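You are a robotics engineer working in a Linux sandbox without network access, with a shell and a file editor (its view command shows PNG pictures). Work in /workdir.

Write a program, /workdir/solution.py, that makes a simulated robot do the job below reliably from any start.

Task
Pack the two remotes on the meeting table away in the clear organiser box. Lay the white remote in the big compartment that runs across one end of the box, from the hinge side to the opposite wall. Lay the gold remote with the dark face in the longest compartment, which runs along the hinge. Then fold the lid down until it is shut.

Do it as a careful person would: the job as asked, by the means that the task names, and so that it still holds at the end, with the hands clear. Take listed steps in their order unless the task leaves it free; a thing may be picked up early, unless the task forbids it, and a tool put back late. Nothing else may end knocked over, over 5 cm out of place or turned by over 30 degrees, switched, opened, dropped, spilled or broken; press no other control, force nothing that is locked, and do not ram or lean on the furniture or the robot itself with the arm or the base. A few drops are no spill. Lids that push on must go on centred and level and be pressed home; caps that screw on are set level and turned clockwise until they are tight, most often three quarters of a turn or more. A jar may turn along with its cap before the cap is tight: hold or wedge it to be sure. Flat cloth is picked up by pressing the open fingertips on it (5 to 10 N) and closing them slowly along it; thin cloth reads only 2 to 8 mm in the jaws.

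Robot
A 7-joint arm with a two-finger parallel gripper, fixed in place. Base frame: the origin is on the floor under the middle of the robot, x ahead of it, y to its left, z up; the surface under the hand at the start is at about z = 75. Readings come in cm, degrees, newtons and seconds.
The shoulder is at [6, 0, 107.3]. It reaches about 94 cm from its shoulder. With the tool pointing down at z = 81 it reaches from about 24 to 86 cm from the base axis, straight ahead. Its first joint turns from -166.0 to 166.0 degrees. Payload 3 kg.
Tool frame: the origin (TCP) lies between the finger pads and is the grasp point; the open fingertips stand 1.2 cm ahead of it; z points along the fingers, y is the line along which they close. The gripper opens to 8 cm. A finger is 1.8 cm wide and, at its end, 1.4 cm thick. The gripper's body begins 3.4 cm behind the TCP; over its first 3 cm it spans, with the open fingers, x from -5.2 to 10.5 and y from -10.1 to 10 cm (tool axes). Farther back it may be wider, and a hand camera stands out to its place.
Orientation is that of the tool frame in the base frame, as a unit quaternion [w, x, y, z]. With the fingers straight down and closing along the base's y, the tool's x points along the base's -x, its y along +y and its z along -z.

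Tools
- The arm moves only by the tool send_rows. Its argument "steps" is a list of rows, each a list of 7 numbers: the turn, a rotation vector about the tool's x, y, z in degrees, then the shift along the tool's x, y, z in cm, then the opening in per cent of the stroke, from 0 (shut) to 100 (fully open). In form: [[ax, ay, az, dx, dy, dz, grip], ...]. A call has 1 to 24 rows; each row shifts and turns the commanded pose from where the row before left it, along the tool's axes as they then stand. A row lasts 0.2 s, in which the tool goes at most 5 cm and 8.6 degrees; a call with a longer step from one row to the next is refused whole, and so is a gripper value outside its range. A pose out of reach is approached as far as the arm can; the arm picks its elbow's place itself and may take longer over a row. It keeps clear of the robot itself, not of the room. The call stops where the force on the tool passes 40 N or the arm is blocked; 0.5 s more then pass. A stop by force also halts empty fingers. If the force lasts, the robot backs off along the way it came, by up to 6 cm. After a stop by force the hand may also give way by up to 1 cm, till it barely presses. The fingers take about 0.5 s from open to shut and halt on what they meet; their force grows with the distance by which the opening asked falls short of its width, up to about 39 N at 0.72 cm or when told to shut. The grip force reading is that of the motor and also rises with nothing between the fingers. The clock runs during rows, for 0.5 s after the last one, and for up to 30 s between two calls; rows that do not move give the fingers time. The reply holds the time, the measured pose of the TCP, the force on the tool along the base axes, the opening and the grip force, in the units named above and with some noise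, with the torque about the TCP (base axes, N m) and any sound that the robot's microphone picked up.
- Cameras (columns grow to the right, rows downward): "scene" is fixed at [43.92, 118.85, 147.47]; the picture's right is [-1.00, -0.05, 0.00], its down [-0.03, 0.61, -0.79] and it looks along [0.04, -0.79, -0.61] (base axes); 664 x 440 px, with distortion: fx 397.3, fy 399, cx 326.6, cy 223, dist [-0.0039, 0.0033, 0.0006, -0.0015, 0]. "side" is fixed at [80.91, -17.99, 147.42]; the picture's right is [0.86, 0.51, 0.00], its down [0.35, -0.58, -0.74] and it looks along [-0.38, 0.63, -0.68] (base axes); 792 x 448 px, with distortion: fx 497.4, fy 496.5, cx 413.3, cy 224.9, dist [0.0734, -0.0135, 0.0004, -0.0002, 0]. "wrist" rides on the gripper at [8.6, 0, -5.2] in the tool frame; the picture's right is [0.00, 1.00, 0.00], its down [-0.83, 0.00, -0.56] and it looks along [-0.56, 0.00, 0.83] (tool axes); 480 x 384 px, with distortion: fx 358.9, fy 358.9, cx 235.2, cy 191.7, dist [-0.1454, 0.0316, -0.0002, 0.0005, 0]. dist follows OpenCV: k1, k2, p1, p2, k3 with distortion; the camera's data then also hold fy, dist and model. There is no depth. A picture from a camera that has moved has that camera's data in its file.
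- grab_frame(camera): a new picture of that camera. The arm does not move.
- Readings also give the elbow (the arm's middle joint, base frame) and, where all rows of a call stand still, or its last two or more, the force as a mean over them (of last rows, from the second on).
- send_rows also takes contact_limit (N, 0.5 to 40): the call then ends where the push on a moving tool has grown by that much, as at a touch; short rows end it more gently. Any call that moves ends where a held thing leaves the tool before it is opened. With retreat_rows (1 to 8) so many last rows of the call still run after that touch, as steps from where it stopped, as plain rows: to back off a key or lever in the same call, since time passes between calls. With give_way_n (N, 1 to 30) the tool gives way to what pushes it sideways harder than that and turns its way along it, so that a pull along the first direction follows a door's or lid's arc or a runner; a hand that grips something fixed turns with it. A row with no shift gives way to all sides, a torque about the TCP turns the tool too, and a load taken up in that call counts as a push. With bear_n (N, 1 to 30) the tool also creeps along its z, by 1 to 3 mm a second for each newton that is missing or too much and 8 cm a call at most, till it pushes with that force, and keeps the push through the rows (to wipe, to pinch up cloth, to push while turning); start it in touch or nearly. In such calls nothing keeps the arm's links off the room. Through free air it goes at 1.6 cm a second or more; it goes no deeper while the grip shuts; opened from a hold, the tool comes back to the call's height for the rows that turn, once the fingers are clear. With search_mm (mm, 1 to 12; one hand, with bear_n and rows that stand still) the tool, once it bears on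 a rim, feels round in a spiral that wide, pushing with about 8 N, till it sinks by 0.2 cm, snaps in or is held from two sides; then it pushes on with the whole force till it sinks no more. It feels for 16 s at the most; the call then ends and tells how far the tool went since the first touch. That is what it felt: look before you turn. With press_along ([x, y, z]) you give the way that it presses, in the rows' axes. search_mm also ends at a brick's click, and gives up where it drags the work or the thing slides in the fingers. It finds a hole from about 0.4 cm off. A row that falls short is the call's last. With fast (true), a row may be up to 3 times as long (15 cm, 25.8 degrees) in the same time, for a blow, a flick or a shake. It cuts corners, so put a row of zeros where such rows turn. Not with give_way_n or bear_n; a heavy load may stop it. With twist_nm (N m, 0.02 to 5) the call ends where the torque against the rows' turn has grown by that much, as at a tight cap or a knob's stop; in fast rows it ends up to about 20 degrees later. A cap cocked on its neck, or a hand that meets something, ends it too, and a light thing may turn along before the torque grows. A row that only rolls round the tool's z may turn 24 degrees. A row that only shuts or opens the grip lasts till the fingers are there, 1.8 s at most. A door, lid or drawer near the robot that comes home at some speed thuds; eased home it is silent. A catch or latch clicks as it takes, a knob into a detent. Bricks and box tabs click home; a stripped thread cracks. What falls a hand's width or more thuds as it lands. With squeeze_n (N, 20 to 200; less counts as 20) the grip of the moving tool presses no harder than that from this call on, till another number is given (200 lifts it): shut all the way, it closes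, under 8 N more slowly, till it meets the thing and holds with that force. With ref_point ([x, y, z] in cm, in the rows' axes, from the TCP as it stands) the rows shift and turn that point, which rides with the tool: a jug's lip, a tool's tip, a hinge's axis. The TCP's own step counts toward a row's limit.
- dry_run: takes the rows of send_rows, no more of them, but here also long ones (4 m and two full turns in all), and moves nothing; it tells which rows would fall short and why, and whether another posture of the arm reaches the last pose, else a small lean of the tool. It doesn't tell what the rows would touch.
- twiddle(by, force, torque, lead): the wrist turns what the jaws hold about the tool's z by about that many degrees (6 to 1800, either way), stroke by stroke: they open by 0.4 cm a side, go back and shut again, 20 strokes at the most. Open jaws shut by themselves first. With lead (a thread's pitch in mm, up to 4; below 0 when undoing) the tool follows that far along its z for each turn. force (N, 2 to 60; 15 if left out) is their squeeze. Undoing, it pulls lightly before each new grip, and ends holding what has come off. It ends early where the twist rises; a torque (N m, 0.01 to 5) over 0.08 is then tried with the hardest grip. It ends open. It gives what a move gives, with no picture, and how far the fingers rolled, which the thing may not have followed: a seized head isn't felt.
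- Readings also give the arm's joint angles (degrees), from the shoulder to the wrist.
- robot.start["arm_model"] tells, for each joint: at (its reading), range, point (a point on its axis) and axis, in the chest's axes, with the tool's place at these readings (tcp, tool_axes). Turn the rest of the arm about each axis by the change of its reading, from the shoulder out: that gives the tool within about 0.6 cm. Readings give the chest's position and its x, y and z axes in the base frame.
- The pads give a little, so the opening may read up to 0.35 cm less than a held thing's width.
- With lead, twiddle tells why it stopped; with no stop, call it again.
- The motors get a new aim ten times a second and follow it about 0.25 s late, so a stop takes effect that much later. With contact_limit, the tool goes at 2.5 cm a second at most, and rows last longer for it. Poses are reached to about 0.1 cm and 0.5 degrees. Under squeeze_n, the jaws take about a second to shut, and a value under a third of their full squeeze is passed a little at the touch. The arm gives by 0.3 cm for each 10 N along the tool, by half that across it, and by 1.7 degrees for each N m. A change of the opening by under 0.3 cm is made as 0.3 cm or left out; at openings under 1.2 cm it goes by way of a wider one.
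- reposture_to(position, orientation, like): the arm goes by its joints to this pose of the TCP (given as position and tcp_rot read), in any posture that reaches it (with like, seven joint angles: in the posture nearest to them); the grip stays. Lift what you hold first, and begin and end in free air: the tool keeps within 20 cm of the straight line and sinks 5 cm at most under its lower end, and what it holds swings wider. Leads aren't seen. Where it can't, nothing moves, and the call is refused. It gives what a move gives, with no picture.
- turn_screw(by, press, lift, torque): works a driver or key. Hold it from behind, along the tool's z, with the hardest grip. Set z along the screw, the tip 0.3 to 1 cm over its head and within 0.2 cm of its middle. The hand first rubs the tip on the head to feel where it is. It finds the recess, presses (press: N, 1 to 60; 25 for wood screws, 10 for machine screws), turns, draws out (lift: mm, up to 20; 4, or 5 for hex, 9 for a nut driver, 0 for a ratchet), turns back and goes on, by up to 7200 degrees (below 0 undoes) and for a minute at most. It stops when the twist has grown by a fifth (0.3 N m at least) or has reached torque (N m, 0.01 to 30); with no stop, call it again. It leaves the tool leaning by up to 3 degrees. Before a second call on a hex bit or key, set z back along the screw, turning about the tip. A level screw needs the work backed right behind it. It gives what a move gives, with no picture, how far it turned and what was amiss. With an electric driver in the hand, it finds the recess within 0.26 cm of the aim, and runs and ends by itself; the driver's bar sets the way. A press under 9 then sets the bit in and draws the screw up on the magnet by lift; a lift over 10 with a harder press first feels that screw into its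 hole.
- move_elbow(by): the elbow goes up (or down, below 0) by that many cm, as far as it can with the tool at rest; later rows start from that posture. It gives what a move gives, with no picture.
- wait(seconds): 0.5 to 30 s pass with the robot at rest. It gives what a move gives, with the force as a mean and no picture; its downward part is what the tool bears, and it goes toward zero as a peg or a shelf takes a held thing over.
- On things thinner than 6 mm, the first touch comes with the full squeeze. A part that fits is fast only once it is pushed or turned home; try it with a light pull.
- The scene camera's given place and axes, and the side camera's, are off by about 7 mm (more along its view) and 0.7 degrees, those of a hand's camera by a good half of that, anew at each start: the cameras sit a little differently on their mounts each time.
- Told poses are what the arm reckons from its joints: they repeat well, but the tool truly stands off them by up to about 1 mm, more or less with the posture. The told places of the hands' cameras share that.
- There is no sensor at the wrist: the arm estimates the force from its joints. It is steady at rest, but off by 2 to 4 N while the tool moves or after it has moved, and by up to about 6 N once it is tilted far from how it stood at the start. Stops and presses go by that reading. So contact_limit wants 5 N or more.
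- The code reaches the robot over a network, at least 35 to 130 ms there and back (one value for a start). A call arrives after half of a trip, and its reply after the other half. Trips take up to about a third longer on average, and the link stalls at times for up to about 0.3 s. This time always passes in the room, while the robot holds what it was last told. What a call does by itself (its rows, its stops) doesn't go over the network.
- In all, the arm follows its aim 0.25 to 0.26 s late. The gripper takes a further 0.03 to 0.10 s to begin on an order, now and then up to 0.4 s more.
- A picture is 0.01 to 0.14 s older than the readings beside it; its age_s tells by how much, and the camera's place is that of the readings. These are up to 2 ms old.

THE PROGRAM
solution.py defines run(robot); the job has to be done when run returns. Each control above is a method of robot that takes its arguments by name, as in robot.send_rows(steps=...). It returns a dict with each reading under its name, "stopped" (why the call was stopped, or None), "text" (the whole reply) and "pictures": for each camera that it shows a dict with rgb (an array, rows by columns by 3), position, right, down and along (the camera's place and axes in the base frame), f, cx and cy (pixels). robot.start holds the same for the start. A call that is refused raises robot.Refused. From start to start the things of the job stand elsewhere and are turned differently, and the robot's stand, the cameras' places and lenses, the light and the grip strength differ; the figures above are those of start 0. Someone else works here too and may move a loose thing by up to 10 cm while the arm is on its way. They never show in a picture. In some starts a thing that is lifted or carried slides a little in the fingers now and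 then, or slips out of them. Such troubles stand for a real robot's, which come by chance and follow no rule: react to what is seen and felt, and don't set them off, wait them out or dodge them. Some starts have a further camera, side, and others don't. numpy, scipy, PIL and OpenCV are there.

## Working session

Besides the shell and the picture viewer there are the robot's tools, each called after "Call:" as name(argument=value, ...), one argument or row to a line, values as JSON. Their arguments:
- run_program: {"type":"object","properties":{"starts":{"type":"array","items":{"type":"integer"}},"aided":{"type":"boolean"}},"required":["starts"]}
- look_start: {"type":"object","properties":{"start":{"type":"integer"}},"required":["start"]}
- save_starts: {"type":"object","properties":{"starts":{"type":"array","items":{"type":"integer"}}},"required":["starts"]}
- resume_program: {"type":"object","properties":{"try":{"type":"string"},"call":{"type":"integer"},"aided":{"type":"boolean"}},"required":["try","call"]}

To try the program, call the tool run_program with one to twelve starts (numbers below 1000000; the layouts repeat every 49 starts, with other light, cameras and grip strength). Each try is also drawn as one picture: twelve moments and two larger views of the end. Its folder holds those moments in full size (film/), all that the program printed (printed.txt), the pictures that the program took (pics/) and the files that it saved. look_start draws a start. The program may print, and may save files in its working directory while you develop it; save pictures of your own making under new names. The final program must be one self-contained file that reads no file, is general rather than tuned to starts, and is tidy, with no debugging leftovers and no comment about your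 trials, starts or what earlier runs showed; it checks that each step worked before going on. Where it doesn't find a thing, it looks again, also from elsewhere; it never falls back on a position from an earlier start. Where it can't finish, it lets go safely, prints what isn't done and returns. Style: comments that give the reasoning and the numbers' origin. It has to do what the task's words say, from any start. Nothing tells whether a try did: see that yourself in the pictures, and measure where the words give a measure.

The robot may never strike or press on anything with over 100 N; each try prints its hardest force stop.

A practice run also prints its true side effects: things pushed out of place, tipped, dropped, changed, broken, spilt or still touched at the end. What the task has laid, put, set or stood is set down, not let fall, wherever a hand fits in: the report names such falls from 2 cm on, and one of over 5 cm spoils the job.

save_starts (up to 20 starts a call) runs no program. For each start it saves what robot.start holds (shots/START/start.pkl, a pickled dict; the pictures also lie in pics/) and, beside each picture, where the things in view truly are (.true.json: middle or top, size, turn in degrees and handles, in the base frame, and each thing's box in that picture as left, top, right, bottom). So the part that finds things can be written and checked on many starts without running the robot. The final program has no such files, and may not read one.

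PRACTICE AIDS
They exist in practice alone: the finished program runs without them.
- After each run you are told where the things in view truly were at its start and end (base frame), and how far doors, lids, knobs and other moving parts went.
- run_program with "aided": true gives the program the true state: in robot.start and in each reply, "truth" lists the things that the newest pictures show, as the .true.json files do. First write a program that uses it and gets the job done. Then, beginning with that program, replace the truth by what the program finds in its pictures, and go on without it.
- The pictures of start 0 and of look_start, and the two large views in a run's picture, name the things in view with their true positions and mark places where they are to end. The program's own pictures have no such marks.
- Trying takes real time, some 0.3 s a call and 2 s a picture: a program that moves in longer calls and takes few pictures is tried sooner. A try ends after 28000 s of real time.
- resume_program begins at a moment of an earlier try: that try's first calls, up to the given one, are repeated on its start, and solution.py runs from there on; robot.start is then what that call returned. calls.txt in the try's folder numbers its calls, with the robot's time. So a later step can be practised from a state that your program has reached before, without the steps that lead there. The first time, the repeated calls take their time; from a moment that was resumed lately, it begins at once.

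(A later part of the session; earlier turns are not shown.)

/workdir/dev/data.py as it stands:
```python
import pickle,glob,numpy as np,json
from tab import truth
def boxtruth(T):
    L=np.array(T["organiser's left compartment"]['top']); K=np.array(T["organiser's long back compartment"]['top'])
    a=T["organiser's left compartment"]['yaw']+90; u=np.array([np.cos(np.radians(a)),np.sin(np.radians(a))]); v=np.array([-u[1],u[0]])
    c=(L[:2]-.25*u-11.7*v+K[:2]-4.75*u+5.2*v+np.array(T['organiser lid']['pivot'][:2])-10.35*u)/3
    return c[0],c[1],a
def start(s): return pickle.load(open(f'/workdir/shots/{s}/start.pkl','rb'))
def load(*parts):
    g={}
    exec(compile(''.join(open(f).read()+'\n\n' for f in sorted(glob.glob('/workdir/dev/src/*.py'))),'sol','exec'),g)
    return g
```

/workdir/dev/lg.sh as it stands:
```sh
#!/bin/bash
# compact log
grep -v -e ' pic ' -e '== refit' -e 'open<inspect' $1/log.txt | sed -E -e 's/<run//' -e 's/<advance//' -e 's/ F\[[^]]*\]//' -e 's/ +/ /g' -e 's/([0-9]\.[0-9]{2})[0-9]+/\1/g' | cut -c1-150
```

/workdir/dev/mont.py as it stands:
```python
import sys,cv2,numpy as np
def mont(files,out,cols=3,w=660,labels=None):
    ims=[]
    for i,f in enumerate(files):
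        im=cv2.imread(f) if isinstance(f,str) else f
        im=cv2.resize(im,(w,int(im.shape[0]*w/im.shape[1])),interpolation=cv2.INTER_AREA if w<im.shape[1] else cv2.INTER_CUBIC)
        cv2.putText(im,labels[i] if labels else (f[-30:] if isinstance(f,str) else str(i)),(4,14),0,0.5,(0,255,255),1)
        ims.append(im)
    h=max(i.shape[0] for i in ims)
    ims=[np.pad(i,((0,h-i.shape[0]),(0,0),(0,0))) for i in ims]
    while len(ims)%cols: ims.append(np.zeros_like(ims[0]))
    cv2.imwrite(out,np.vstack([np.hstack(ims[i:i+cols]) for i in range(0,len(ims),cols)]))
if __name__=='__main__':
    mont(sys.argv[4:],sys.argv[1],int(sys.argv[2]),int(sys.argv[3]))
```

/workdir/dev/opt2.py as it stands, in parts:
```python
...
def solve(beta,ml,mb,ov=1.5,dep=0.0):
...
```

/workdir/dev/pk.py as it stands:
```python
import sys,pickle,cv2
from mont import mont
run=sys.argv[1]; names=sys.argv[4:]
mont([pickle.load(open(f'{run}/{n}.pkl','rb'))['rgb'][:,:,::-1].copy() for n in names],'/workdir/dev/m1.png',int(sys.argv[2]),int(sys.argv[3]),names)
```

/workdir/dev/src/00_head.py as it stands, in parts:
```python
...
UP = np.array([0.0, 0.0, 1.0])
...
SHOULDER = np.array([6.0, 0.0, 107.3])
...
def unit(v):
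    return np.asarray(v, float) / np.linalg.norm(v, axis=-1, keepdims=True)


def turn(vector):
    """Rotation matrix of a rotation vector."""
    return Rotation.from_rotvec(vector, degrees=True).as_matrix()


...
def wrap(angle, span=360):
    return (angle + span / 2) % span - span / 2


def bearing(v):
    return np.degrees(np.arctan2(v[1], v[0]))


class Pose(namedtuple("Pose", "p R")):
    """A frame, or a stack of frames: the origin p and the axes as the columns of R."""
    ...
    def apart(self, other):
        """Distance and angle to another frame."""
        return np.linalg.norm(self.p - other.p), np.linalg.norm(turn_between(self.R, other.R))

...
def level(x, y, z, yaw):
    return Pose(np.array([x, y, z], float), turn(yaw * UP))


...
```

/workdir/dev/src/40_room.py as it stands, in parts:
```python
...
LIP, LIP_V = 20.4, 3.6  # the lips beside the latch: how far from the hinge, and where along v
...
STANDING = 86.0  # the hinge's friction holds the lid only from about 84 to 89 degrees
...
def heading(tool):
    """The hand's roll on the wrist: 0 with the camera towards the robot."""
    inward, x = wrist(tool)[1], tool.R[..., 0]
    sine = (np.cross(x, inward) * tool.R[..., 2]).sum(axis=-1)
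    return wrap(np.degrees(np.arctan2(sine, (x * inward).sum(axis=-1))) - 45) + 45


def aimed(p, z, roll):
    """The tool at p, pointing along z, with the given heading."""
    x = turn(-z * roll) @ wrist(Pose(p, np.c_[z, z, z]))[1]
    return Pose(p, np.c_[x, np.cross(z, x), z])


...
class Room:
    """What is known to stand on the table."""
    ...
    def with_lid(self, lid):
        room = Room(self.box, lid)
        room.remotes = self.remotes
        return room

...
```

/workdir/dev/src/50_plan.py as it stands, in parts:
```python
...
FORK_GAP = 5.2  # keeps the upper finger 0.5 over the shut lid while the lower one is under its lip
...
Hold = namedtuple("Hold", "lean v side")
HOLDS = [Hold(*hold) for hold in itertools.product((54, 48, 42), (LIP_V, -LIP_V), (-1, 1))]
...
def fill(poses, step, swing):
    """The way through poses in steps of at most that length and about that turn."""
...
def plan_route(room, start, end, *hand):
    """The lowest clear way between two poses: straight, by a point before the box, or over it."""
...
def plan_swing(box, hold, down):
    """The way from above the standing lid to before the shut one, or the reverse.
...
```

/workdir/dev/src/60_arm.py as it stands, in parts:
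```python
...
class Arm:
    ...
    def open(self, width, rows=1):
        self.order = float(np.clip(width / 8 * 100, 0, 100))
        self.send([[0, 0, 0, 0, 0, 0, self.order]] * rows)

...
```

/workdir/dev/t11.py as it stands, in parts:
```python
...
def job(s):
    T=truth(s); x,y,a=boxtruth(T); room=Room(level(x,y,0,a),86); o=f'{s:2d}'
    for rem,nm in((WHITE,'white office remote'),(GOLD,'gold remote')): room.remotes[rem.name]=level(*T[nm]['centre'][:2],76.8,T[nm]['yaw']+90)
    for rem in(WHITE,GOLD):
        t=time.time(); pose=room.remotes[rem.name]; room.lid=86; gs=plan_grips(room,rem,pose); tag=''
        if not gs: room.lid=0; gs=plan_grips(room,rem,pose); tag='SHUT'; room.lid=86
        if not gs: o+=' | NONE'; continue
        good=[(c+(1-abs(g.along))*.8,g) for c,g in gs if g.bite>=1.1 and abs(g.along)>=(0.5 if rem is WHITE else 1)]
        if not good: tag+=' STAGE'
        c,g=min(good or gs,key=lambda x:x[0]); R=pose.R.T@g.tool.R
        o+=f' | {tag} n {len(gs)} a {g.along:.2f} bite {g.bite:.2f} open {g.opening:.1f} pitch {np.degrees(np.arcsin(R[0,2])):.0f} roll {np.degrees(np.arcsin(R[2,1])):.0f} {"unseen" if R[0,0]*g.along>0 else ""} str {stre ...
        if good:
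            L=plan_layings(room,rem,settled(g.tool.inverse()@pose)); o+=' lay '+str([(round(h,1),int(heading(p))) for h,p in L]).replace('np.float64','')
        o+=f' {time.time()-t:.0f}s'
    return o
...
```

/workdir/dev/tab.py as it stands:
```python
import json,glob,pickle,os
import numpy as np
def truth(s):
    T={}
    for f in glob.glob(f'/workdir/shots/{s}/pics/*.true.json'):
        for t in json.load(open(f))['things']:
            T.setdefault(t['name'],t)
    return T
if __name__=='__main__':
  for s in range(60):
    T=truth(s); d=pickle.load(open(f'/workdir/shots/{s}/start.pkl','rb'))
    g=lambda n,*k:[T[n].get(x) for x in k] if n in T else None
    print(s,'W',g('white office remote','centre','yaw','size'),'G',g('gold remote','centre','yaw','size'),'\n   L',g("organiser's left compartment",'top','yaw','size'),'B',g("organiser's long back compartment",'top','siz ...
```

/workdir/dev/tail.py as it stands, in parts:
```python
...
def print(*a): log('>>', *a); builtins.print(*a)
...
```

```bash
cd /workdir/dev; ./lg.sh ../runs/027_start90 | sed -n 14,52p; echo; ./lg.sh ../runs/027_start36 | grep -E 'examine|slide|grip|hold|laying|in place|>>|close' | cut -c1-90 | tail -50
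```

```text
 examine white 0.92 [-9.08 48.57 76.8 ]
 laying height 1.44
#22 t47.6 open<approach<take<pack n1 p[19.05, 61.86, 106.95] w6.9 q[52, 17, 29, 99, -8, 66, 6] 
#24 t52.5 go<approach<take<pack n20 p[18.72, 69.21, 85.79] w6.9 q[50, 50, 38, 88, -36, 55, -98] 
 close look 0.92 0.17 0.09
#26 t54.0 take<pack n4 p[14.78, 68.02, 79.62] w6.9 q[53, 53, 36, 92, -39, 48, -92] 
#27 t56.0 feel<take<pack n7 p[14.93, 67.99, 76.59] w6.9 q[54, 56, 34, 90, -40, 47, -92] 
#28 t57.5 open<take<pack n1 p[14.92, 67.99, 76.57] w4.9 q[54, 56, 34, 90, -40, 47, -92] 
 lid 86.0 box [61.8 42. ] 45 | [-9.1 48.4 75.9] 151 0 | [-24.9 -15.4 75.9] -106 0
 grip 1.0 1.4 6.9 [ 6.24 -0. -0.28] 
#30 t59.2 back_off<take<pack n5 p[14.86, 67.84, 83.12] w4.9 q[51, 49, 38, 93, -37, 51, -93] 
 lid 86.0 box [61.8 42. ] 45 | [-9.3 48.4 82.1] 151 3 | [-24.9 -15.4 75.9] -106 0
 in hand 0.98 [-0.03 0. -0.41] [ 0. -3.35 -0. ]
 laying height 1.40
#34 t63.9 go<pack n14 p[49.18, 45.82, 85.93] w0.0 q[8, 43, 44, 101, -34, 58, -158] stopped in row 14: the held thing left the tool; the commanded pose
 lid 86.0 box [61.8 42. ] 45 | [-1.9 23.3 76. ] -3 180 | [-24.9 -15.4 75.9] -106 0
>> Mishap: stopped in row 14: the held thing left the tool; the commanded pose is now the measured one
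#35 t64.7 open<recover n1 p[49.19, 45.83, 85.92] w0.0 q[9, 43, 44, 101, -34, 58, -158] 
#37 t70.0 go<inspect n22 p[49.38, 36.63, 100.28] w0.0 q[6, 11, 35, 117, -8, 57, -54] 
#38 t72.6 go<inspect n10 p[51.51, 34.11, 107.08] w0.0 q[7, 4, 30, 114, -2, 62, 1] 
 met 0.95 [61.83 42.04 0. ] 45.11
 label 0.26 [0.16 0. 3.72]
 in place white 0.58 [-2.03 23.15 77. ]
 in place gold 0.42 [ -0.18 -12.01 77. ]
#44 t91.2 go<examine<find n3 p[48.13, 44.43, 106.97] w7.99 q[15, 13, 34, 104, -8, 65, 6] 
 examine white 0.64 [-1.86 23.33 76.8 ]
#47 t96.2 go<examine<find n14 p[57.82, 43.31, 107.03] w7.99 q[9, 28, 39, 87, -18, 72, -71] 
 examine free white 0.68 [-1.67 23.35 76.9 ] [-0.04 -0.08 1. ]
 laying height 1.24
#51 t112.1 open<approach<take<pack n1 p[57.79, 43.33, 106.96] w6.89 q[9, 28, 39, 87, -18, 72, -71] 
#53 t116.4 go<approach<take<pack n17 p[39.61, 53.98, 85.3] w6.89 q[19, 37, 39, 116, -67, 29, -116] 
 close look 0.62 0.07 0.07
#55 t117.7 take<pack n3 p[39.33, 52.93, 79.96] w6.89 q[23, 41, 33, 115, -75, 26, -108] 
#56 t119.7 feel<take<pack n7 p[39.29, 53.01, 76.98] w6.89 q[26, 45, 30, 112, -79, 25, -105] 
#57 t121.1 open<take<pack n1 p[39.3, 53.0, 76.97] w4.93 q[26, 45, 30, 112, -79, 25, -105] 
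 grip -1.0 1.15 6.9 [ 6.05 -0. 2.38] 
#59 t122.8 back_off<take<pack n5 p[39.24, 52.94, 83.48] w4.93 q[21, 37, 37, 117, -69, 28, -114] 
 lid 86.0 box [61.8 42. ] 45 | [-1.9 23.4 82.5] -2 179 | [-24.9 -15.4 75.9] -106 0
 in hand 0.99 [ 0. -0. 0.01] [ 0. -0.04 -0. ]

 in place white 0.89 [ 0.7 11.71 77. ]
 in place gold 0.53 [ 3.79 -4.78 77. ]
#291 t630.1 go<examine<find n3 p[59.85, 18.44, 107.01] w8.0 q[-16, 5, 36, 114, -3, 63, 2] 
 examine gold 0.72 [ 3.78 -4.82 76.8 ]
#294 t635.0 go<examine<find n14 p[67.96, 13.12, 107.04] w8.0 q[-24, 19, 41, 99, -14, 67, -
 examine free gold 0.80 [ 3.48 -4.93 77.47] [-0.04 0.11 0.99]
 in place white 0.89 [ 0.71 11.71 77. ]
 in place gold 0.52 [ 3.79 -4.79 77. ]
#303 t659.8 go<examine<find n3 p[59.85, 18.44, 106.94] w8.0 q[-22, 5, 42, 114, -3, 62, 2] 
 examine gold 0.72 [ 3.79 -4.84 76.8 ]
#306 t664.6 go<examine<find n14 p[67.87, 13.01, 107.15] w8.0 q[-29, 20, 46, 99, -16, 68, -
 examine free gold 0.82 [ 3.62 -4.83 77.24] [-0.02 0.09 1. ]
 in place white 0.89 [ 0.7 11.71 77. ]
 in place gold 0.53 [ 3.78 -4.77 77. ]
#317 t692.9 go<examine<find n3 p[59.95, 18.5, 107.08] w8.0 q[10, 4, 10, 114, -1, 63, 0] 
 examine gold 0.72 [ 3.89 -4.83 76.8 ]
#320 t697.6 go<examine<find n14 p[68.02, 13.13, 107.05] w8.0 q[2, 15, 11, 99, -3, 66, -80]
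 examine free gold 0.80 [ 3.56 -4.92 77.56] [-0.04 0.12 0.99]
 in place white 0.89 [ 0.71 11.72 77. ]
 in place gold 0.53 [ 3.79 -4.78 77. ]
#329 t722.8 go<examine<find n3 p[59.84, 18.41, 107.02] w8.0 q[6, 4, 13, 114, 0, 62, 0] 
 examine gold 0.71 [ 3.81 -4.85 76.8 ]
#332 t727.7 go<examine<find n14 p[67.93, 13.1, 107.01] w8.0 q[-1, 15, 14, 100, -4, 66, -79
 examine free gold 0.79 [ 3.49 -4.91 77.52] [-0.04 0.11 0.99]
 in place white 0.89 [ 0.72 11.71 77. ]
 in place gold 0.53 [ 3.8 -4.78 77. ]
#341 t751.1 go<examine<find n3 p[59.91, 18.4, 107.03] w8.0 q[4, 4, 15, 113, -1, 63, 1] 
 examine gold 0.72 [ 3.81 -4.79 76.8 ]
#344 t756.0 go<examine<find n14 p[67.91, 13.09, 106.94] w8.0 q[-3, 15, 17, 99, -5, 66, -79
 examine free gold 0.81 [ 3.52 -4.87 77.47] [-0.03 0.11 0.99]
 in place white 0.89 [ 0.71 11.71 77. ]
 in place gold 0.53 [ 3.79 -4.78 77. ]
#353 t779.9 go<examine<find n3 p[59.85, 18.5, 107.06] w8.0 q[1, 4, 18, 114, -1, 62, 1] 
 examine gold 0.73 [ 3.8 -4.83 76.8 ]
#356 t784.6 go<examine<find n14 p[67.94, 13.16, 106.94] w8.0 q[-5, 16, 19, 99, -5, 66, -78
 examine free gold 0.81 [ 3.53 -4.84 77.44] [-0.03 0.1 0.99]
 in place white 0.89 [ 0.71 11.72 77. ]
 in place gold 0.53 [ 3.79 -4.78 77. ]
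#365 t809.6 go<examine<find n3 p[59.93, 18.51, 107.11] w8.0 q[-1, 4, 20, 114, -2, 63, 1] 
 examine gold 0.72 [ 3.76 -4.85 76.8 ]
#368 t814.2 go<examine<find n14 p[67.9, 13.1, 106.93] w8.0 q[-7, 16, 22, 99, -6, 66, -78] 
 examine free gold 0.81 [ 3.54 -4.85 77.34] [-0.03 0.11 0.99]
 in place white 0.89 [ 0.72 11.71 77. ]
 in place gold 0.53 [ 3.79 -4.78 77. ]
#377 t839.3 go<examine<find n3 p[59.79, 18.54, 107.08] w8.0 q[-3, 4, 22, 114, -2, 62, 1] 
 examine gold 0.72 [ 3.78 -4.81 76.8 ]
#380 t844.0 go<examine<find n14 p[67.96, 13.08, 106.98] w8.0 q[-13, 16, 28, 99, -9, 66, -7
 examine free gold 0.81 [ 3.52 -4.89 77.39] [-0.03 0.11 0.99]
>> Giving up: too many steps went wrong
>> Not done: the lid is not shut
```

```bash
cd /workdir/dev; ls ../runs/027_start90 | grep wrist | head -16 | tr '\n' ' '; ls ../runs/027_start36 | grep wrist | tail -4 | tr '\n' ' '; python3 pk.py ../runs 3 480 027_start90/p045_wrist 027_start90/p054_wrist 027_start90/p058_wrist 027_start36/p373_wrist 027_start36/p378_wrist 027_start36/p381_wrist; ./lg.sh ../runs/027_start96 | tail -24; ./lg.sh ../runs/027_start90 | sed -n 53,84p
```

```text
p005_wrist.pkl p007_wrist.pkl p010_wrist.pkl p014_wrist.pkl p019_wrist.pkl p025_wrist.pkl p029_wrist.pkl p031_wrist.pkl p040_wrist.pkl p045_wrist.pkl p048_wrist.pkl p054_wrist.pkl p058_wrist.pkl p060_wrist.pkl p063_wrist.pkl p072_wrist.pkl p369_wrist.pkl p373_wrist.pkl p378_wrist.pkl p381_wrist.pkl  met 0.78 [61.93 27.81 0. ] 44.77
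 label 0.10 [ 0.16 -0. 2.59]
 in place white 0.90 [-0.11 11.49 77. ]
 in place gold 0.91 [ 4.26 -3.04 77. ]
#117 t214.1 go<inspect<swing_lid n1 p[50.49, 21.81, 106.95] w7.96 q[-5, -10, 30, 129, 6, 60, -5] 
 met 0.77 [61.91 27.82 0. ] 44.76
 label 0.12 [0.19 0. 2.86]
 in place white 0.89 [-0.1 11.5 77. ]
 in place gold 0.90 [ 4.26 -3.04 77. ]
 hold Hold(lean=54, v=3.6, side=-1)
#121 t218.7 open<swing_lid n1 p[50.49, 21.8, 106.96] w5.17 q[-5, -10, 30, 129, 6, 60, -5] 
#122 t223.0 swing_lid n18 p[65.69, 36.63, 106.25] w5.17 q[2, 26, 36, 92, -15, 58, -95] 
#123 t224.9 swing_lid n6 p[67.4, 38.3, 100.18] w5.17 q[5, 33, 33, 91, -20, 50, -92] 
#124 t229.9 swing_lid n22 p[57.05, 28.0, 95.9] w5.17 q[-29, 26, 52, 145, -13, -30, -109] 
 lid 42.5 box [61.8 27.9] 45 | [-0.2 11.5 76.1] 1 0 | [ 4. -3.1 76.1] 86 0
#125 t231.3 swing_lid n19 p[56.13, 26.98, 94.4] w5.17 q[-34, 32, 60, 148, -1, -33, -124] 
 lid 36.7 box [61.7 27.8] 45 | [-0.3 11.5 76.1] 1 0 | [ 4.1 -3.1 76.1] 86 0
>> Mishap: the arm fell short of its way
#126 t233.1 untwist<inspect n6 p[56.13, 26.93, 117.07] w5.17 q[-99, 25, 126, 142, -13, 2, -102] thud 
 lid -0.0 box [61.7 27.8] 45 | [-0.2 11.5 76.1] 1 0 | [ 4.2 -3.1 76.1] 86 0
#127 t238.7 reposture_to reposture<untwist<inspect n0 p[43.03, 19.89, 119.28] w5.17 q[28, -25, 0, 127, 0, 79, -45] 
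#129 t241.0 go<inspect n8 p[50.38, 21.77, 106.98] w5.17 q[20, -9, 5, 129, 1, 60, 0] 
 met 0.69 [61.74 27.71 0. ] 44.82
 label 0.90 [ 0.04 -0. 0.15]
#62 t124.7 go<pack n5 p[49.1, 45.65, 85.81] w4.93 q[0, 40, 47, 115, -51, 34, -145] 
 lid 86.0 box [61.8 42. ] 45 | [-0.4 11.7 83.9] 0 170 | [-24.9 -15.4 75.9] -106 0
 in hand 0.98 [ 0. -0. 0.02] [ 0. -0.33 0. ]
#64 t128.1 feel<pack n13 p[49.38, 46.02, 79.37] w4.93 q[6, 47, 40, 111, -58, 30, -141] 
 lid 86.0 box [61.8 42. ] 45 | [ 0.1 11.7 77.5] 0 171 | [-24.9 -15.4 75.9] -106 0
#65 t129.5 open<let_go<pack n3 p[49.45, 45.99, 79.38] w5.43 q[6, 47, 40, 111, -58, 30, -141] 
 lid 86.0 box [61.8 42. ] 45 | [ 0. 11.8 76.2] 1 180 | [-24.9 -15.4 75.9] -106 0
#66 t131.1 back_off<let_go<pack n5 p[49.12, 45.65, 85.92] w5.43 q[0, 39, 47, 115, -51, 34, -145] 
#67 t133.3 untwist<inspect n8 p[49.14, 45.6, 116.96] w5.43 q[-23, 17, 77, 100, -20, 65, -166] 
#68 t136.9 reposture_to reposture<untwist<inspect n0 p[34.82, 30.51, 119.28] w5.43 q[46, -25, 1, 127, 0, 79, -45] 
#70 t139.6 go<inspect n10 p[51.62, 34.14, 107.08] w5.43 q[36, 4, 1, 114, 0, 63, 0] 
 met 0.78 [61.83 42.04 0. ] 45.10
 label 0.24 [0.32 0. 3.89]
 in place white 0.58 [ 0.31 11.83 77. ]
 in place gold 0.43 [ -0.2 -12.04 77. ]
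#76 t156.7 go<examine<find n3 p[48.36, 44.72, 107.05] w8.0 q[41, 12, 6, 103, -2, 65, 1] 
 examine white 0.42 [-1.13 15.7 76.8 ]
#79 t161.4 go<examine<find n14 p[58.09, 43.75, 107.01] w8.0 q[30, 24, 12, 86, -5, 70, -79] 
 examine free white 0.33 [-6.42 8.31 83.81] [-0.14 0.18 0.97]
#82 t178.4 go<examine<find n18 p[47.91, 10.43, 107.01] w8.0 q[16, -20, -2, 140, -1, 60, 1] 
 examine white 0.31 [-23.7 -11.04 76.8 ]
#85 t183.3 go<examine<find n15 p[55.8, 4.22, 106.99] w8.0 q[20, -8, -15, 128, -2, 60, -82] 
 examine free white 0.45 [-24.93 -15.2 76.99] [-0.14 -0.23 0.96]
#88 t200.0 go<examine<find n22 p[27.0, -10.28, 106.92] w8.0 q[-10, -66, -14, 167, -12, 78, -12] 
#89 t202.3 go<examine<find n9 p[15.15, -16.25, 107.17] w8.0 q[-17, -89, -30, 169, -30, 99, 37] 
 examine white 0.27 [-87.14 -5.52 76.8 ]
#91 dry would fall short: row 4 (row 4: the arm would meet the robot's body; short by 1.8 cm and 17.0 degrees; another posture of the arm reaches the 
>> Mishap: there is no clear way for the hand
#93 t208.9 go<inspect n22 p[38.18, 15.4, 106.95] w8.0 q[46, -36, -19, 151, -12, 64, 10] 
#94 t212.1 go<inspect n13 p[51.43, 34.14, 107.09] w8.0 q[54, 4, -17, 114, 1, 62, -1] 
 met 0.78 [61.83 42.04 0. ] 45.10
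 label 0.26 [0.36 0. 3.71]
```

View /workdir/dev/m1.png

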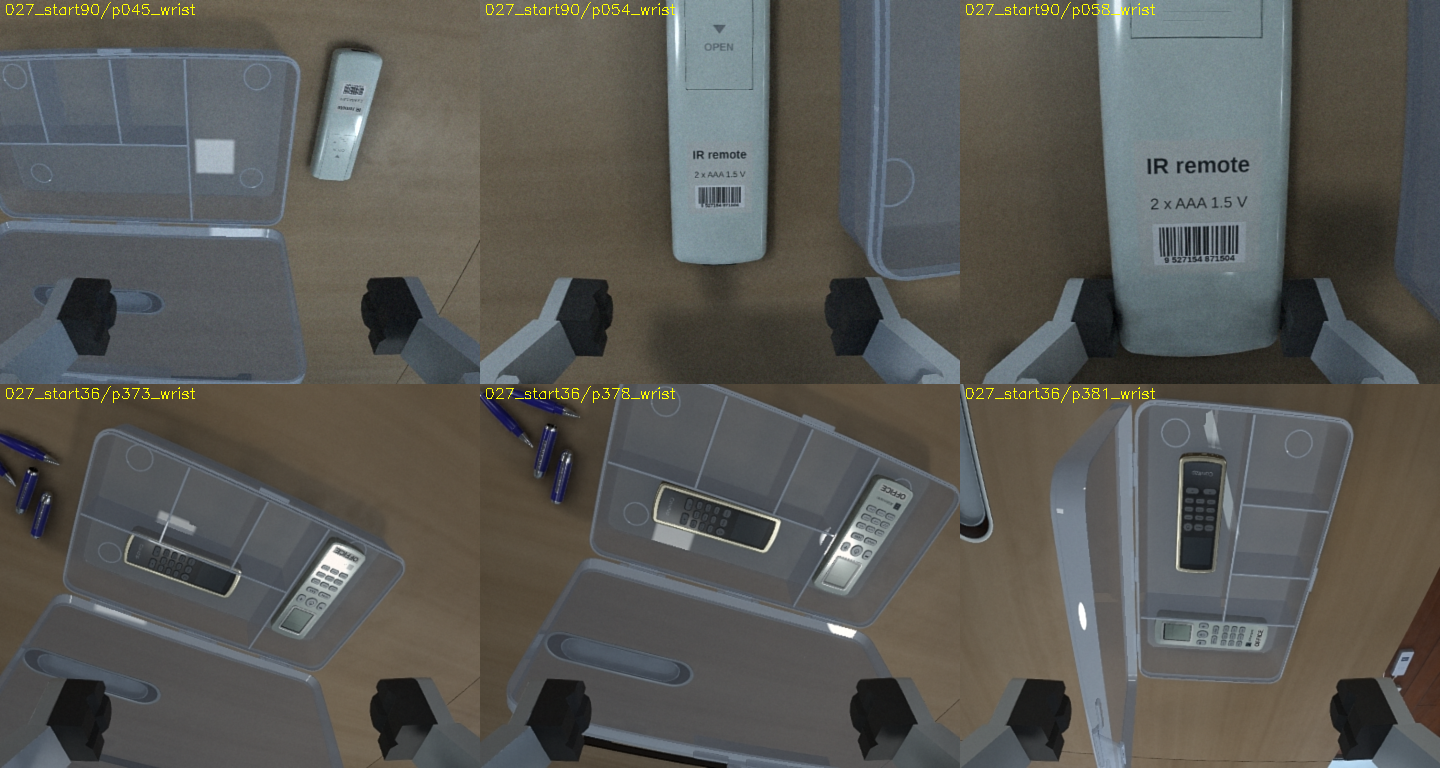

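```bash
cd /workdir/dev; for d in ../runs/027_start* ../runs/026_start{0,3,12,16,24,46}; do echo -n "$(basename $d) $(grep -m1 '     lid' $d/log.txt | cut -c14-36)"; grep 'swing_lid' $d/log.txt | grep -v -e inspect -e pic -e open | sed -n '1p;3p;4p;5p' | sed -E 's/.*q(\[[^]]*\]).*/\1/' | tr -d ' ' | tr '\n' ' '; echo; done; python3 - <<'E'
import pickle
d=pickle.load(open('/workdir/shots/0/start.pkl','rb')); print(d['arm_model'])
E
```

```text
027_start36  box [63.4 26. ] 0 | [1[7,29,23,83,-17,61,-57] [30,13,-1,125,-109,24,39] [32,22,3,130,-125,35,62] [33,22,5,134,-126,38,65] 
027_start53  box [58.4 31. ] 0 | [-[23,23,8,90,-10,58,-54] [48,11,-11,129,-100,29,39] [54,22,-10,132,-114,35,62] [55,22,-8,134,-114,38,65] 
027_start56  box [53.4 36. ] 0 | [ [29,21,9,93,-11,58,-48] [52,11,-5,130,-93,35,37] [58,22,-5,132,-104,41,58] [59,22,-3,134,-105,43,62] 
027_start59  box [58.4 31. ] 0 | [-[56,27,-32,90,10,59,-66] [113,46,-76,139,-13,-9,-19] [114,63,-65,142,-4,-18,-8] [118,65,-63,145,-1,-18,-6] 
027_start66  box [58.4 36. ] 0 | [1[43,30,-12,81,1,62,-57] [97,28,-60,124,-77,13,31] [100,43,-57,124,-95,11,64] [103,44,-56,126,-96,13,68] 
027_start68  box [58.4 31. ] 0 | [-[23,23,9,90,-10,58,-54] [48,11,-11,129,-100,28,38] [54,22,-11,132,-115,35,63] [56,23,-9,134,-114,38,66] 
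027_start70  box [53.4 31. ] 0 | [ [13,16,22,101,-14,56,-49] [31,6,11,136,-101,33,40] [35,18,14,139,-114,45,61] [36,19,15,141,-114,47,65] 
027_start83  box [54.8 27.9] 45 | [[27,11,8,108,1,51,-101] [-66,64,84,144,-134,27,-20] [-69,76,68,147,-160,30,-15] [-76,82,63,150,-163,31,-23] 
027_start9  box [54.7 35. ] 45 | [[43,19,-4,97,2,54,-97] [-51,57,82,137,-136,29,-6] [-52,68,69,143,-161,36,2] [-63,85,66,148,-163,42,-16] 
027_start90  box [61.8 42. ] 45 | [
027_start94  box [58.4 36. ] 0 | [ [19,30,20,81,-17,63,-48] [42,15,0,123,-95,33,35] [46,25,2,126,-108,40,55] [47,26,4,128,-109,43,59] 
027_start96  box [61.8 27.9] 45 | [[2,26,36,92,-15,58,-95] [-29,26,52,145,-13,-30,-109] [-34,32,60,148,-1,-33,-124] 
026_start0  box [58.4 36. ] 0 | [-[59,32,-33,82,13,62,-63] [112,48,-73,132,-8,-3,-20] [115,63,-64,135,-2,-10,-9] [119,65,-62,138,1,-10,-6] 
026_start3  box [58.4 36. ] 0 | [ [27,29,9,81,-12,62,-51] [58,16,-17,122,-92,29,35] [60,26,-14,125,-105,34,57] [64,26,-13,128,-106,36,61] 
026_start12  box [47.7 42. ] 45 | [[36,19,14,98,-7,54,-82] [-38,42,82,138,-136,32,14] [-33,52,69,146,-159,45,25] [-35,52,68,151,-162,48,28] 
026_start16  box [58.4 36. ] 0 | [1[36,29,-3,81,-5,62,-54] [75,19,-35,122,-88,25,35] [78,30,-32,125,-102,27,60] [80,30,-30,127,-104,30,64] 
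026_start24  box [58.4 31. ] 0 | [1[21,24,11,90,-11,59,-53] [45,11,-8,128,-100,28,38] [51,22,-7,132,-114,36,62] [52,22,-5,134,-115,39,65] 
026_start46  box [58.4 31. ] 0 | [1[40,24,-11,90,-1,58,-60] [83,16,-48,128,-97,20,40] [85,29,-42,130,-112,23,70] [86,29,-39,133,-112,27,72] 
{'at': [15.06, -19.6, 1.46, 128.15, 0.51, 71.48, 16.2], 'range': [[-164.0, 164.0], [-99.0, 99.0], [-164.0, 164.0], [6.0, 174.0], [-164.0, 164.0], [-33.0, 179.0], [-209.0, 119.0]], 'point': [[6.0, 0.0, 0.0], [6.0, 0.0, 0.0], [-4.24, -2.75, 29.77], [3.21, -0.53, 32.54], [40.66, 10.47, 28.14], [40.66, 10.47, 28.14], [49.1, 12.93, 17.44]], 'axis': [[0.0, 0.0, 1.0], [-0.2598, 0.9657, 0.0], [-0.324, -0.0872, 0.942], [-0.2828, 0.9591, -0.0085], [0.9101, 0.2655, -0.3181], [-0.2801, 0.96, -0.0001], [-0.0004, -0.0002, -1.0]], 'slides': [False, False, False, False, False, False, False], 'tcp': [49.1, 12.93, 7.44], 'tool_axes': [[-1.0, -0.0011, 0.0004], [-0.0011, 1.0, -0.0002], [-0.0004, -0.0002, -1.0]]}
```

```bash
cd /workdir/dev; export OMP_NUM_THREADS=1 OPENBLAS_NUM_THREADS=1; cat > kin.py <<'E'
from data import *
G=load(); globals().update(G)
M=start(0)['arm_model']; AT=np.array(M['at']); PT=np.array(M['point'])+[0.02,0,107.29]; AX=unit(np.array(M['axis'])); RG=np.array(M['range'])
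T0=Pose(np.array(M['tcp'])+[0.02,0,107.29],Rotation.from_matrix(np.array(M['tool_axes']).T).as_matrix())
def fk(q):
    F=Pose(np.zeros(3),np.eye(3)); P=[];A=[]
    for i in range(7):
        P.append(F(PT[i])); A.append(F.R@AX[i]); R=turn(AX[i]*(q[i]-AT[i])); F=F@Pose(PT[i]-R@PT[i],R)
    T=F@T0; P=np.array(P);A=np.array(A)
    return T,np.r_[np.cross(A,T.p-P).T/100,A.T],P
def ik(q,goal,w=np.ones(7),n=6,lam=1e-4):
    q=np.array(q,float)
    for _ in range(n):
        T,J,_=fk(q); e=np.r_[(goal.p-T.p)/100,Rotation.from_matrix(goal.R@T.R.T).as_rotvec()]
        free=np.ones(7)
        for k in range(3):
            Jw=J*w*free; dq=np.degrees(w*free*(Jw.T@np.linalg.solve(Jw@Jw.T+lam*np.eye(6),e)))
            bad=((q+dq<RG[:,0])|(q+dq>RG[:,1]))&(free>0)
            if not bad.any(): break
            free[bad]=0
        q=np.clip(q+dq*min(1,15/(np.abs(dq).max()+1e-9)),RG[:,0],RG[:,1])
    return q,fk(q)[0].apart(goal)
def follow(q,poses):
    Q=[];worst=0
    for p in fill([fk(q)[0]]+poses,1,2):
        q,e=ik(q,p,n=3); Q.append(q); worst=max(worst,e[0])
    return np.array(Q),worst
if __name__=='__main__':
    np.set_printoptions(precision=0,suppress=True,linewidth=200)
    for box,q,real in [((58.4,31,0),[23,23,8,90,-10,58,-54],[55,22,-8,134,-114,38,65]),((58.4,31,0),[56,27,-32,90,10,59,-66],[118,65,-63,145,-1,-18,-6]),((54.8,27.9,45),[27,11,8,108,1,51,-101],[-76,82,63,150,-163,31,-23]),((61.8,27.9,45),[2,26,36,92,-15,58,-95],[-34,32,60,148,-1,-33,-124]),((47.7,42,45),[36,19,14,98,-7,54,-82],[-35,52,68,151,-162,48,28])]:
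        sw=plan_swing(level(box[0],box[1],0,box[2]),HOLDS[0],True)
        Q,w=follow(q,sw); print(Q[len(Q)//2],Q[-1],'%.2f'%w,real)
E
python3 kin.py
```

```text
[ 49.  11. -13. 127. -92.  24.  29.] [  55.   21.   -8.  135. -114.   38.   65.] 0.00 [55, 22, -8, 134, -114, 38, 65]
[109.  40. -75. 136. -17.  -5. -21.] [120.  64. -64. 146.  -3. -18.  -4.] 0.00 [118, 65, -63, 145, -1, -18, -6]
[  95.    7.  -57.  130.  110.   10. -200.] [ 120.   56.  -72.  160.  158.   62. -209.] 14.09 [-76, 82, 63, 150, -163, 31, -23]
[ -28.   24.   53.  144.  -11.  -25. -109.] [ -42.   40.   50.  149.  -22.  -33. -122.] 8.14 [-34, 32, 60, 148, -1, -33, -124]
[102.  21. -59. 147. -21. -32. -57.] [127.  23. -73. 156. -10. -32. -58.] 14.56 [-35, 52, 68, 151, -162, 48, 28]
```

```bash
cd /workdir/dev; export OMP_NUM_THREADS=1 OPENBLAS_NUM_THREADS=1; sed -n 1,12p tab.py; cat > t21.py <<'E'
from kin import *
from tab import truth
np.set_printoptions(precision=0,suppress=True,linewidth=200)
B={}
for s in range(49):
    b=tuple(np.round(boxtruth(truth(s)))); B.setdefault(b,[]).append(s)
pickle.dump(B,open('boxes.pkl','wb'))
def swivel(q,pose,deg):
    for _ in range(abs(deg)//3):
        T,J,P=fk(q); n=np.linalg.svd(J)[2][-1]
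        ax=unit(P[4]-P[0]); e0=P[3]-P[0]; e0=unit(e0-ax*(e0@ax))
        P2=fk(q+n)[2]; e1=P2[3]-P2[0]; e1=unit(e1-ax*(e1@ax)); d=np.degrees(np.cross(e0,e1)@ax)
        q,_=ik(q+n*3*np.sign(deg)/d,pose,n=2)
    return q
def plain(pose):
    q=np.array([bearing(pose.p-SHOULDER),0,0,110,0,70,-heading(pose)])
    return ik(q,pose,n=40)[0]
if __name__=='__main__':
  for b in sorted(B,key=lambda b:(b[2],b[0],b[1])):
    box=level(b[0],b[1],0,b[2]); sw=plan_swing(box,HOLDS[0],True); q0=plain(sw[0])
    out=f'{b} n{len(B[b])} delta {wrap(b[2]-bearing(box.p-SHOULDER)):.0f} r {np.linalg.norm((box.p-SHOULDER)[:2]):.0f}:'
    for d in (-60,-45,-30,-15,0,15,30,45,60):
        q=swivel(q0,sw[0],d); Q,w=follow(q,sw); m=np.minimum(Q-RG[:,0],RG[:,1]-Q).min(0)
        out+=f' {m.min():3.0f}j{m.argmin()+1}'+('!' if w>.3 else ' ')
    print(out.replace('np.float64',''),flush=True)
E
python3 t21.py
```

```text
import json,glob,pickle,os
import numpy as np
def truth(s):
    T={}
    for f in glob.glob(f'/workdir/shots/{s}/pics/*.true.json'):
        for t in json.load(open(f))['things']:
            T.setdefault(t['name'],t)
    return T
if __name__=='__main__':
  for s in range(60):
    T=truth(s); d=pickle.load(open(f'/workdir/shots/{s}/start.pkl','rb'))
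    g=lambda n,*k:[T[n].get(x) for x in k] if n in T else None
((67.0), (-23.0), (-45.0)) n1 delta -24 r 65:  18j2    0j6    3j6    7j6   37j5   38j5   36j5   33j5   29j5 
((53.0), (26.0), (0.0)) n1 delta -29 r 54:  14j2    0j6    1j6    7j6   26j4   24j4   23j4   23j4   21j4 
((53.0), (31.0), (0.0)) n4 delta -33 r 56:  17j2    7j6   13j6   16j6   32j4   31j4   30j4   29j4   28j4 
((53.0), (36.0), (0.0)) n1 delta -37 r 59:  18j2   25j6   23j6   23j6   39j4   38j4   38j4   37j4   36j4 
((58.0), (26.0), (0.0)) n4 delta -27 r 58:  15j2    0j6    0j6    6j6   32j4   31j4   30j4   29j4   27j4 
((58.0), (31.0), (0.0)) n14 delta -31 r 61:  18j2    5j6   12j6   14j6   38j4   37j4   36j4   35j4   34j4 
((58.0), (36.0), (0.0)) n7 delta -35 r 63:  22j2   21j6   21j6   21j6   45j4   44j4   43j4   42j4   39j5 
((63.0), (26.0), (0.0)) n2 delta -25 r 63:  17j2    0j6    1j6    5j6   37j5   37j5   35j5   32j5   28j5 
((63.0), (31.0), (0.0)) n1 delta -29 r 65:  19j2    6j6   11j6   13j6   46j4   44j4   42j5   38j5   33j5 
((63.0), (36.0), (0.0)) n1 delta -32 r 67:  17j6   20j6   20j6   20j6   49j6   50j4   49j5   44j2   36j2 
((23.0), (60.0), (45.0)) n1 delta -29 r 62:   0j1    3j6   10j6    3j1   41j4   40j4   38j4   37j4   33j5 
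((48.0), (42.0), (45.0)) n1 delta 0 r 59:   0j5    0j5    0j7!   2j6!   2j6!   0j5    0j5    0j5    0j5 
((55.0), (28.0), (45.0)) n1 delta 15 r 56:   0j7    0j7    0j7    0j7!   0j7!   3j6!   1j6!   0j5    0j5 
((55.0), (35.0), (45.0)) n1 delta 9 r 60:   2j5    0j7    0j7    0j7    2j6!   3j6!   1j6!   0j5    0j5 
((62.0), (28.0), (45.0)) n1 delta 18 r 63:   0j7    0j7    0j7    0j7    0j7!   0j6!   0j6!   0j5    5j5 
((62.0), (42.0), (45.0)) n1 delta 8 r 70:   0j7    0j7    0j7    0j6!   0j6!   0j6!   0j6!   0j5    3j5 
((69.0), (21.0), (45.0)) n2 delta 27 r 66:   0j7    0j7    0j7    0j7    0j7!   0j6    0j6    0j6   17j2 
((44.0), (53.0), (90.0)) n1 delta 36 r 65:   0j7    0j7    0j7    0j7!   0j7!  13j6   11j6    5j6   18j2 
((54.0), (53.0), (90.0)) n2 delta 42 r 72:   0j7    0j7    0j7    0j7!   0j7   16j7   28j6   27j2   18j2 
((26.0), (-58.0), (270.0)) n1 delta -19 r 61:  15j5    0j6!   0j6!   0j6!  25j5   27j5   26j5   25j5   21j5 
((26.0), (-53.0), (270.0)) n1 delta -21 r 57:  14j2    0j6!   0j6!   0j6!  28j4   26j4   25j4   22j1   15j1 
```

```bash
cd /workdir/dev; export OMP_NUM_THREADS=1 OPENBLAS_NUM_THREADS=1; cat > t22.py <<'E'
from t21 import *
for b in sorted(B,key=lambda b:(b[2],b[0],b[1])):
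  dl=wrap(b[2]-bearing(np.r_[b[:2],0]-SHOULDER))
  if dl<-5: continue
  for hold in (Hold(54,-3.6,1),Hold(54,3.6,-1),Hold(46,-3.6,1)):
    box=level(b[0],b[1],0,b[2]); sw=plan_swing(box,hold,True); q0=plain(sw[0])
    out=f'{b} d{dl:.0f} {tuple(hold)}:'
    for d in (-75,-60,-45,-30,-15,0,30,45,60,75):
        q=swivel(q0,sw[0],d); Q,w=follow(q,sw); m=np.minimum(Q-RG[:,0],RG[:,1]-Q).min(0)
        out+=f' {m.min():3.0f}j{m.argmin()+1}'+('!' if w>.3 else ' ')
    print(out.replace('np.float64','').replace('.0)',')'),flush=True)
E
python3 t22.py
```

```text
((48), (42), (45)) d0 (54, -3.6, 1):   0j5    0j5    0j5    0j5    0j5    2j6!   0j7!   0j7!   0j7!   0j7!
((48), (42), (45)) d0 (54, 3.6, -1):   0j5    0j5    0j5    0j7!   2j6!   2j6!   0j5    0j5    0j5    0j5 
((48), (42), (45)) d0 (46, -3.6, 1):  13j5   13j5   11j5    5j5    0j5    1j6!   0j7!   0j7!   0j7!   0j7!
((55), (28), (45)) d15 (54, -3.6, 1):  10j5   15j5   18j5   19j5   20j5   18j5    0j6!   0j6!   0j6!   0j7!
((55), (28), (45)) d15 (54, 3.6, -1):   1j5    0j7    0j7    0j7    0j7!   0j7!   1j6!   0j5    0j5    3j5 
((55), (28), (45)) d15 (46, -3.6, 1):  19j5   22j4   24j4   26j4   25j5   20j5    0j6!   0j6!   0j6!   0j6!
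((55), (35), (45)) d9 (54, -3.6, 1):   6j5   10j5   12j5   12j5   10j5    0j6!   0j6!   0j6!   0j7!   0j7!
((55), (35), (45)) d9 (54, 3.6, -1):   1j5    2j5    0j7    0j7    0j7    2j6!   1j6!   0j5    0j5    1j5 
((55), (35), (45)) d9 (46, -3.6, 1):  17j5   20j5   21j5   19j5   15j5    0j6!   0j6!   0j6!   0j6!   0j6!
((62), (28), (45)) d18 (54, -3.6, 1):  16j5   21j5   24j5   26j5   26j5   23j5    0j6!   0j6!   0j6!   0j7!
((62), (28), (45)) d18 (54, 3.6, -1):   7j7    0j7    0j7    0j7    0j7    0j7!   0j6!   0j5    5j5    8j2 
((62), (28), (45)) d18 (46, -3.6, 1):  25j5   30j5   33j5   33j5   33j5   27j5    0j6    0j6    0j6    0j7 
((62), (42), (45)) d8 (54, -3.6, 1):  12j5   14j5   14j5   11j5    0j6!   0j6!   0j6!   0j6!   0j6!   0j6!
((62), (42), (45)) d8 (54, 3.6, -1):   7j5    0j7    0j7    0j7    0j6!   0j6!   0j6!   0j5    3j5    6j5 
((62), (42), (45)) d8 (46, -3.6, 1):  24j5   26j5   25j5   21j5    0j6!   0j6!   0j6!   0j6!   0j6!   0j6!
((69), (21), (45)) d27 (54, -3.6, 1):  26j5   32j5   37j5   40j5   43j5   41j6    9j6    3j6    0j7    8j2 
((69), (21), (45)) d27 (54, 3.6, -1):   0j7    0j7    0j7    0j7    0j7    0j7!   0j6    0j6   17j2    6j2 
((69), (21), (45)) d27 (46, -3.6, 1):  29j2   37j2   45j5   47j4   48j4   38j6   14j6   11j6    0j7   11j7 
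((44), (53), (90)) d36 (54, -3.6, 1):  29j2   38j2   46j5   47j4   48j4   49j4   24j6   25j6   22j2    4j2 
((44), (53), (90)) d36 (54, 3.6, -1):   0j7    0j7    0j7    0j7    0j7!   0j7!  11j6    5j6   18j2    5j2 
((44), (53), (90)) d36 (46, -3.6, 1):  29j2   38j2   46j2   49j4   49j4   50j4   26j6   29j6   26j2    9j2 
((54), (53), (90)) d42 (54, -3.6, 1):  26j2   29j4   30j4   32j4   32j4   33j4   29j2   23j2   16j2    6j2 
((54), (53), (90)) d42 (54, 3.6, -1):   0j7    0j7    0j7    0j7    0j7!   0j7   28j6   27j2   18j2    3j2 
((54), (53), (90)) d42 (46, -3.6, 1):  26j2   29j4   30j4   32j4   32j4   33j4   33j4   32j2   24j2   13j2 
```

```bash
cd /workdir/dev; export OMP_NUM_THREADS=1 OPENBLAS_NUM_THREADS=1; cat > t23.py <<'E'
from t21 import *
import sys
def nearest(pose,like):
    q=plain(pose); c=[swivel(q,pose,d) for d in range(-75,76,15)]
    return min(c,key=lambda q:np.linalg.norm(q-like))
p=aimed(SHOULDER+[42,0,12],-UP,45); q=plain(p)
for d in (0,15,30,45,60): print(d,swivel(q,p,d))
for b in sorted(B,key=lambda b:(b[2],b[0],b[1]))[::1]:
    box=level(b[0],b[1],0,b[2]); dl=wrap(b[2]-bearing(box.p-SHOULDER)); side=1 if dl>0 else -1
    if -36<dl<-24.6 and b[2]==0 and b[:2]!=(53,26): continue
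    room=Room(box,STANDING); out=f'{b} d{dl:.0f}:'
    p=aimed(SHOULDER+42*unit((box.p-SHOULDER)*[1,1,0])+12*UP,-UP,45); q0=plain(p)
    for lean in (54,46):
      for down in (True,False):
        sw=plan_swing(box,Hold(lean,-side*LIP_V,side),down); way=plan_route(room.with_lid(STANDING if down else 0),p,sw[0],FORK_GAP)
        out+=' |'
        for d in (15,30,45):
            Q,w=follow(swivel(q0,p,-side*d),way+sw); m=np.minimum(Q-RG[:,0],RG[:,1]-Q).min(0)
            out+=f' {m.min():3.0f}j{m.argmin()+1}'+('!' if w>.3 else ' ')
    print(out.replace('np.float64','').replace('.0)',')'),flush=True)
E
python3 t23.py
```

```text
0 [  0. -25.  -0. 127.  -0.  79. -45.]
15 [ 30. -28. -24. 126. -11.  80. -35.]
30 [ 53. -36. -40. 126. -22.  84. -24.]
45 [ 68. -45. -49. 124. -32.  89. -15.]
60 [ 80. -56. -52. 123. -41.  97.  -7.]
((67), (-23), (-45)) d-24: |   6j6    1j6   32j3  |  26j4   27j4    0j6! |  11j6    9j6   32j3  |  27j4   28j4    8j6 
((53), (26), (0)) d-29: |  27j4    6j6    0j1  |  17j4   18j4   19j4  |  30j4    9j6    3j1  |  18j4   19j4   20j4 
((53), (36), (0)) d-37: |  23j6   23j6    0j1  |  25j4   26j4   27j4  |  25j6   25j6    0j1  |  26j4   27j4   28j4 
((63), (26), (0)) d-25: |   5j6    0j6    0j1  |  23j4   25j4   26j4  |   9j6    7j6    1j1  |  25j4   26j4    1j6 
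((23), (60), (45)) d-29: |   4j1   10j6    0j1  |  25j4   26j4   20j1  |  11j1   13j1    0j1  |  26j4   27j4    7j1 
((48), (42), (45)) d0: |   2j6!   0j7!   0j5! |   0j5!   0j5!   0j5! |   0j6!   0j7!   1j1! |   0j5    0j5    1j1!
((55), (28), (45)) d15: |   0j6!  19j5   14j5  |  16j4   15j5   18j4  |   0j6!  25j4   22j4  |  17j4    2j6!  20j4 
((55), (35), (45)) d9: |   0j6!  12j5    8j5  |   7j5    0j5!  11j5  |   0j6!  21j5   19j5  |   8j5    1j5!  21j5 
((62), (28), (45)) d18: |   0j6!  25j5   20j5  |  22j4    0j6!  24j5  |   1j6   33j5   29j5  |  23j4    1j6!  27j4 
((62), (42), (45)) d8: |   0j6!  14j5   13j5  |   4j6!   0j6!  14j5  |   0j6!  26j5   25j5  |   0j6!   0j6!  22j4 
((69), (21), (45)) d27: |  11j6   26j3   30j5  |  28j4   29j4   31j4  |  15j6   26j3   34j2  |  29j4    0j6!  33j4 
((44), (53), (90)) d36: |  24j6   25j3   37j2  |  30j4   31j4   32j3  |  26j6   25j3   37j2  |  31j4   32j4   35j4 
((54), (53), (90)) d42: |  31j2   23j2   28j2  |  16j4!  16j4!   5j3! |  33j4   32j2   28j2  |  16j4!  16j4!   6j3!
((26), (-58), (270)) d-19: |   0j6!   0j6!  24j5  |  20j4   22j4    0j6! |   1j6    0j6   32j5  |  22j4   23j4    2j6!
((26), (-53), (270)) d-21: |   0j6!   0j6!  24j4  |  17j4   18j4   20j4  |   0j6    0j6   26j4  |  18j4   19j4    0j6!
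```

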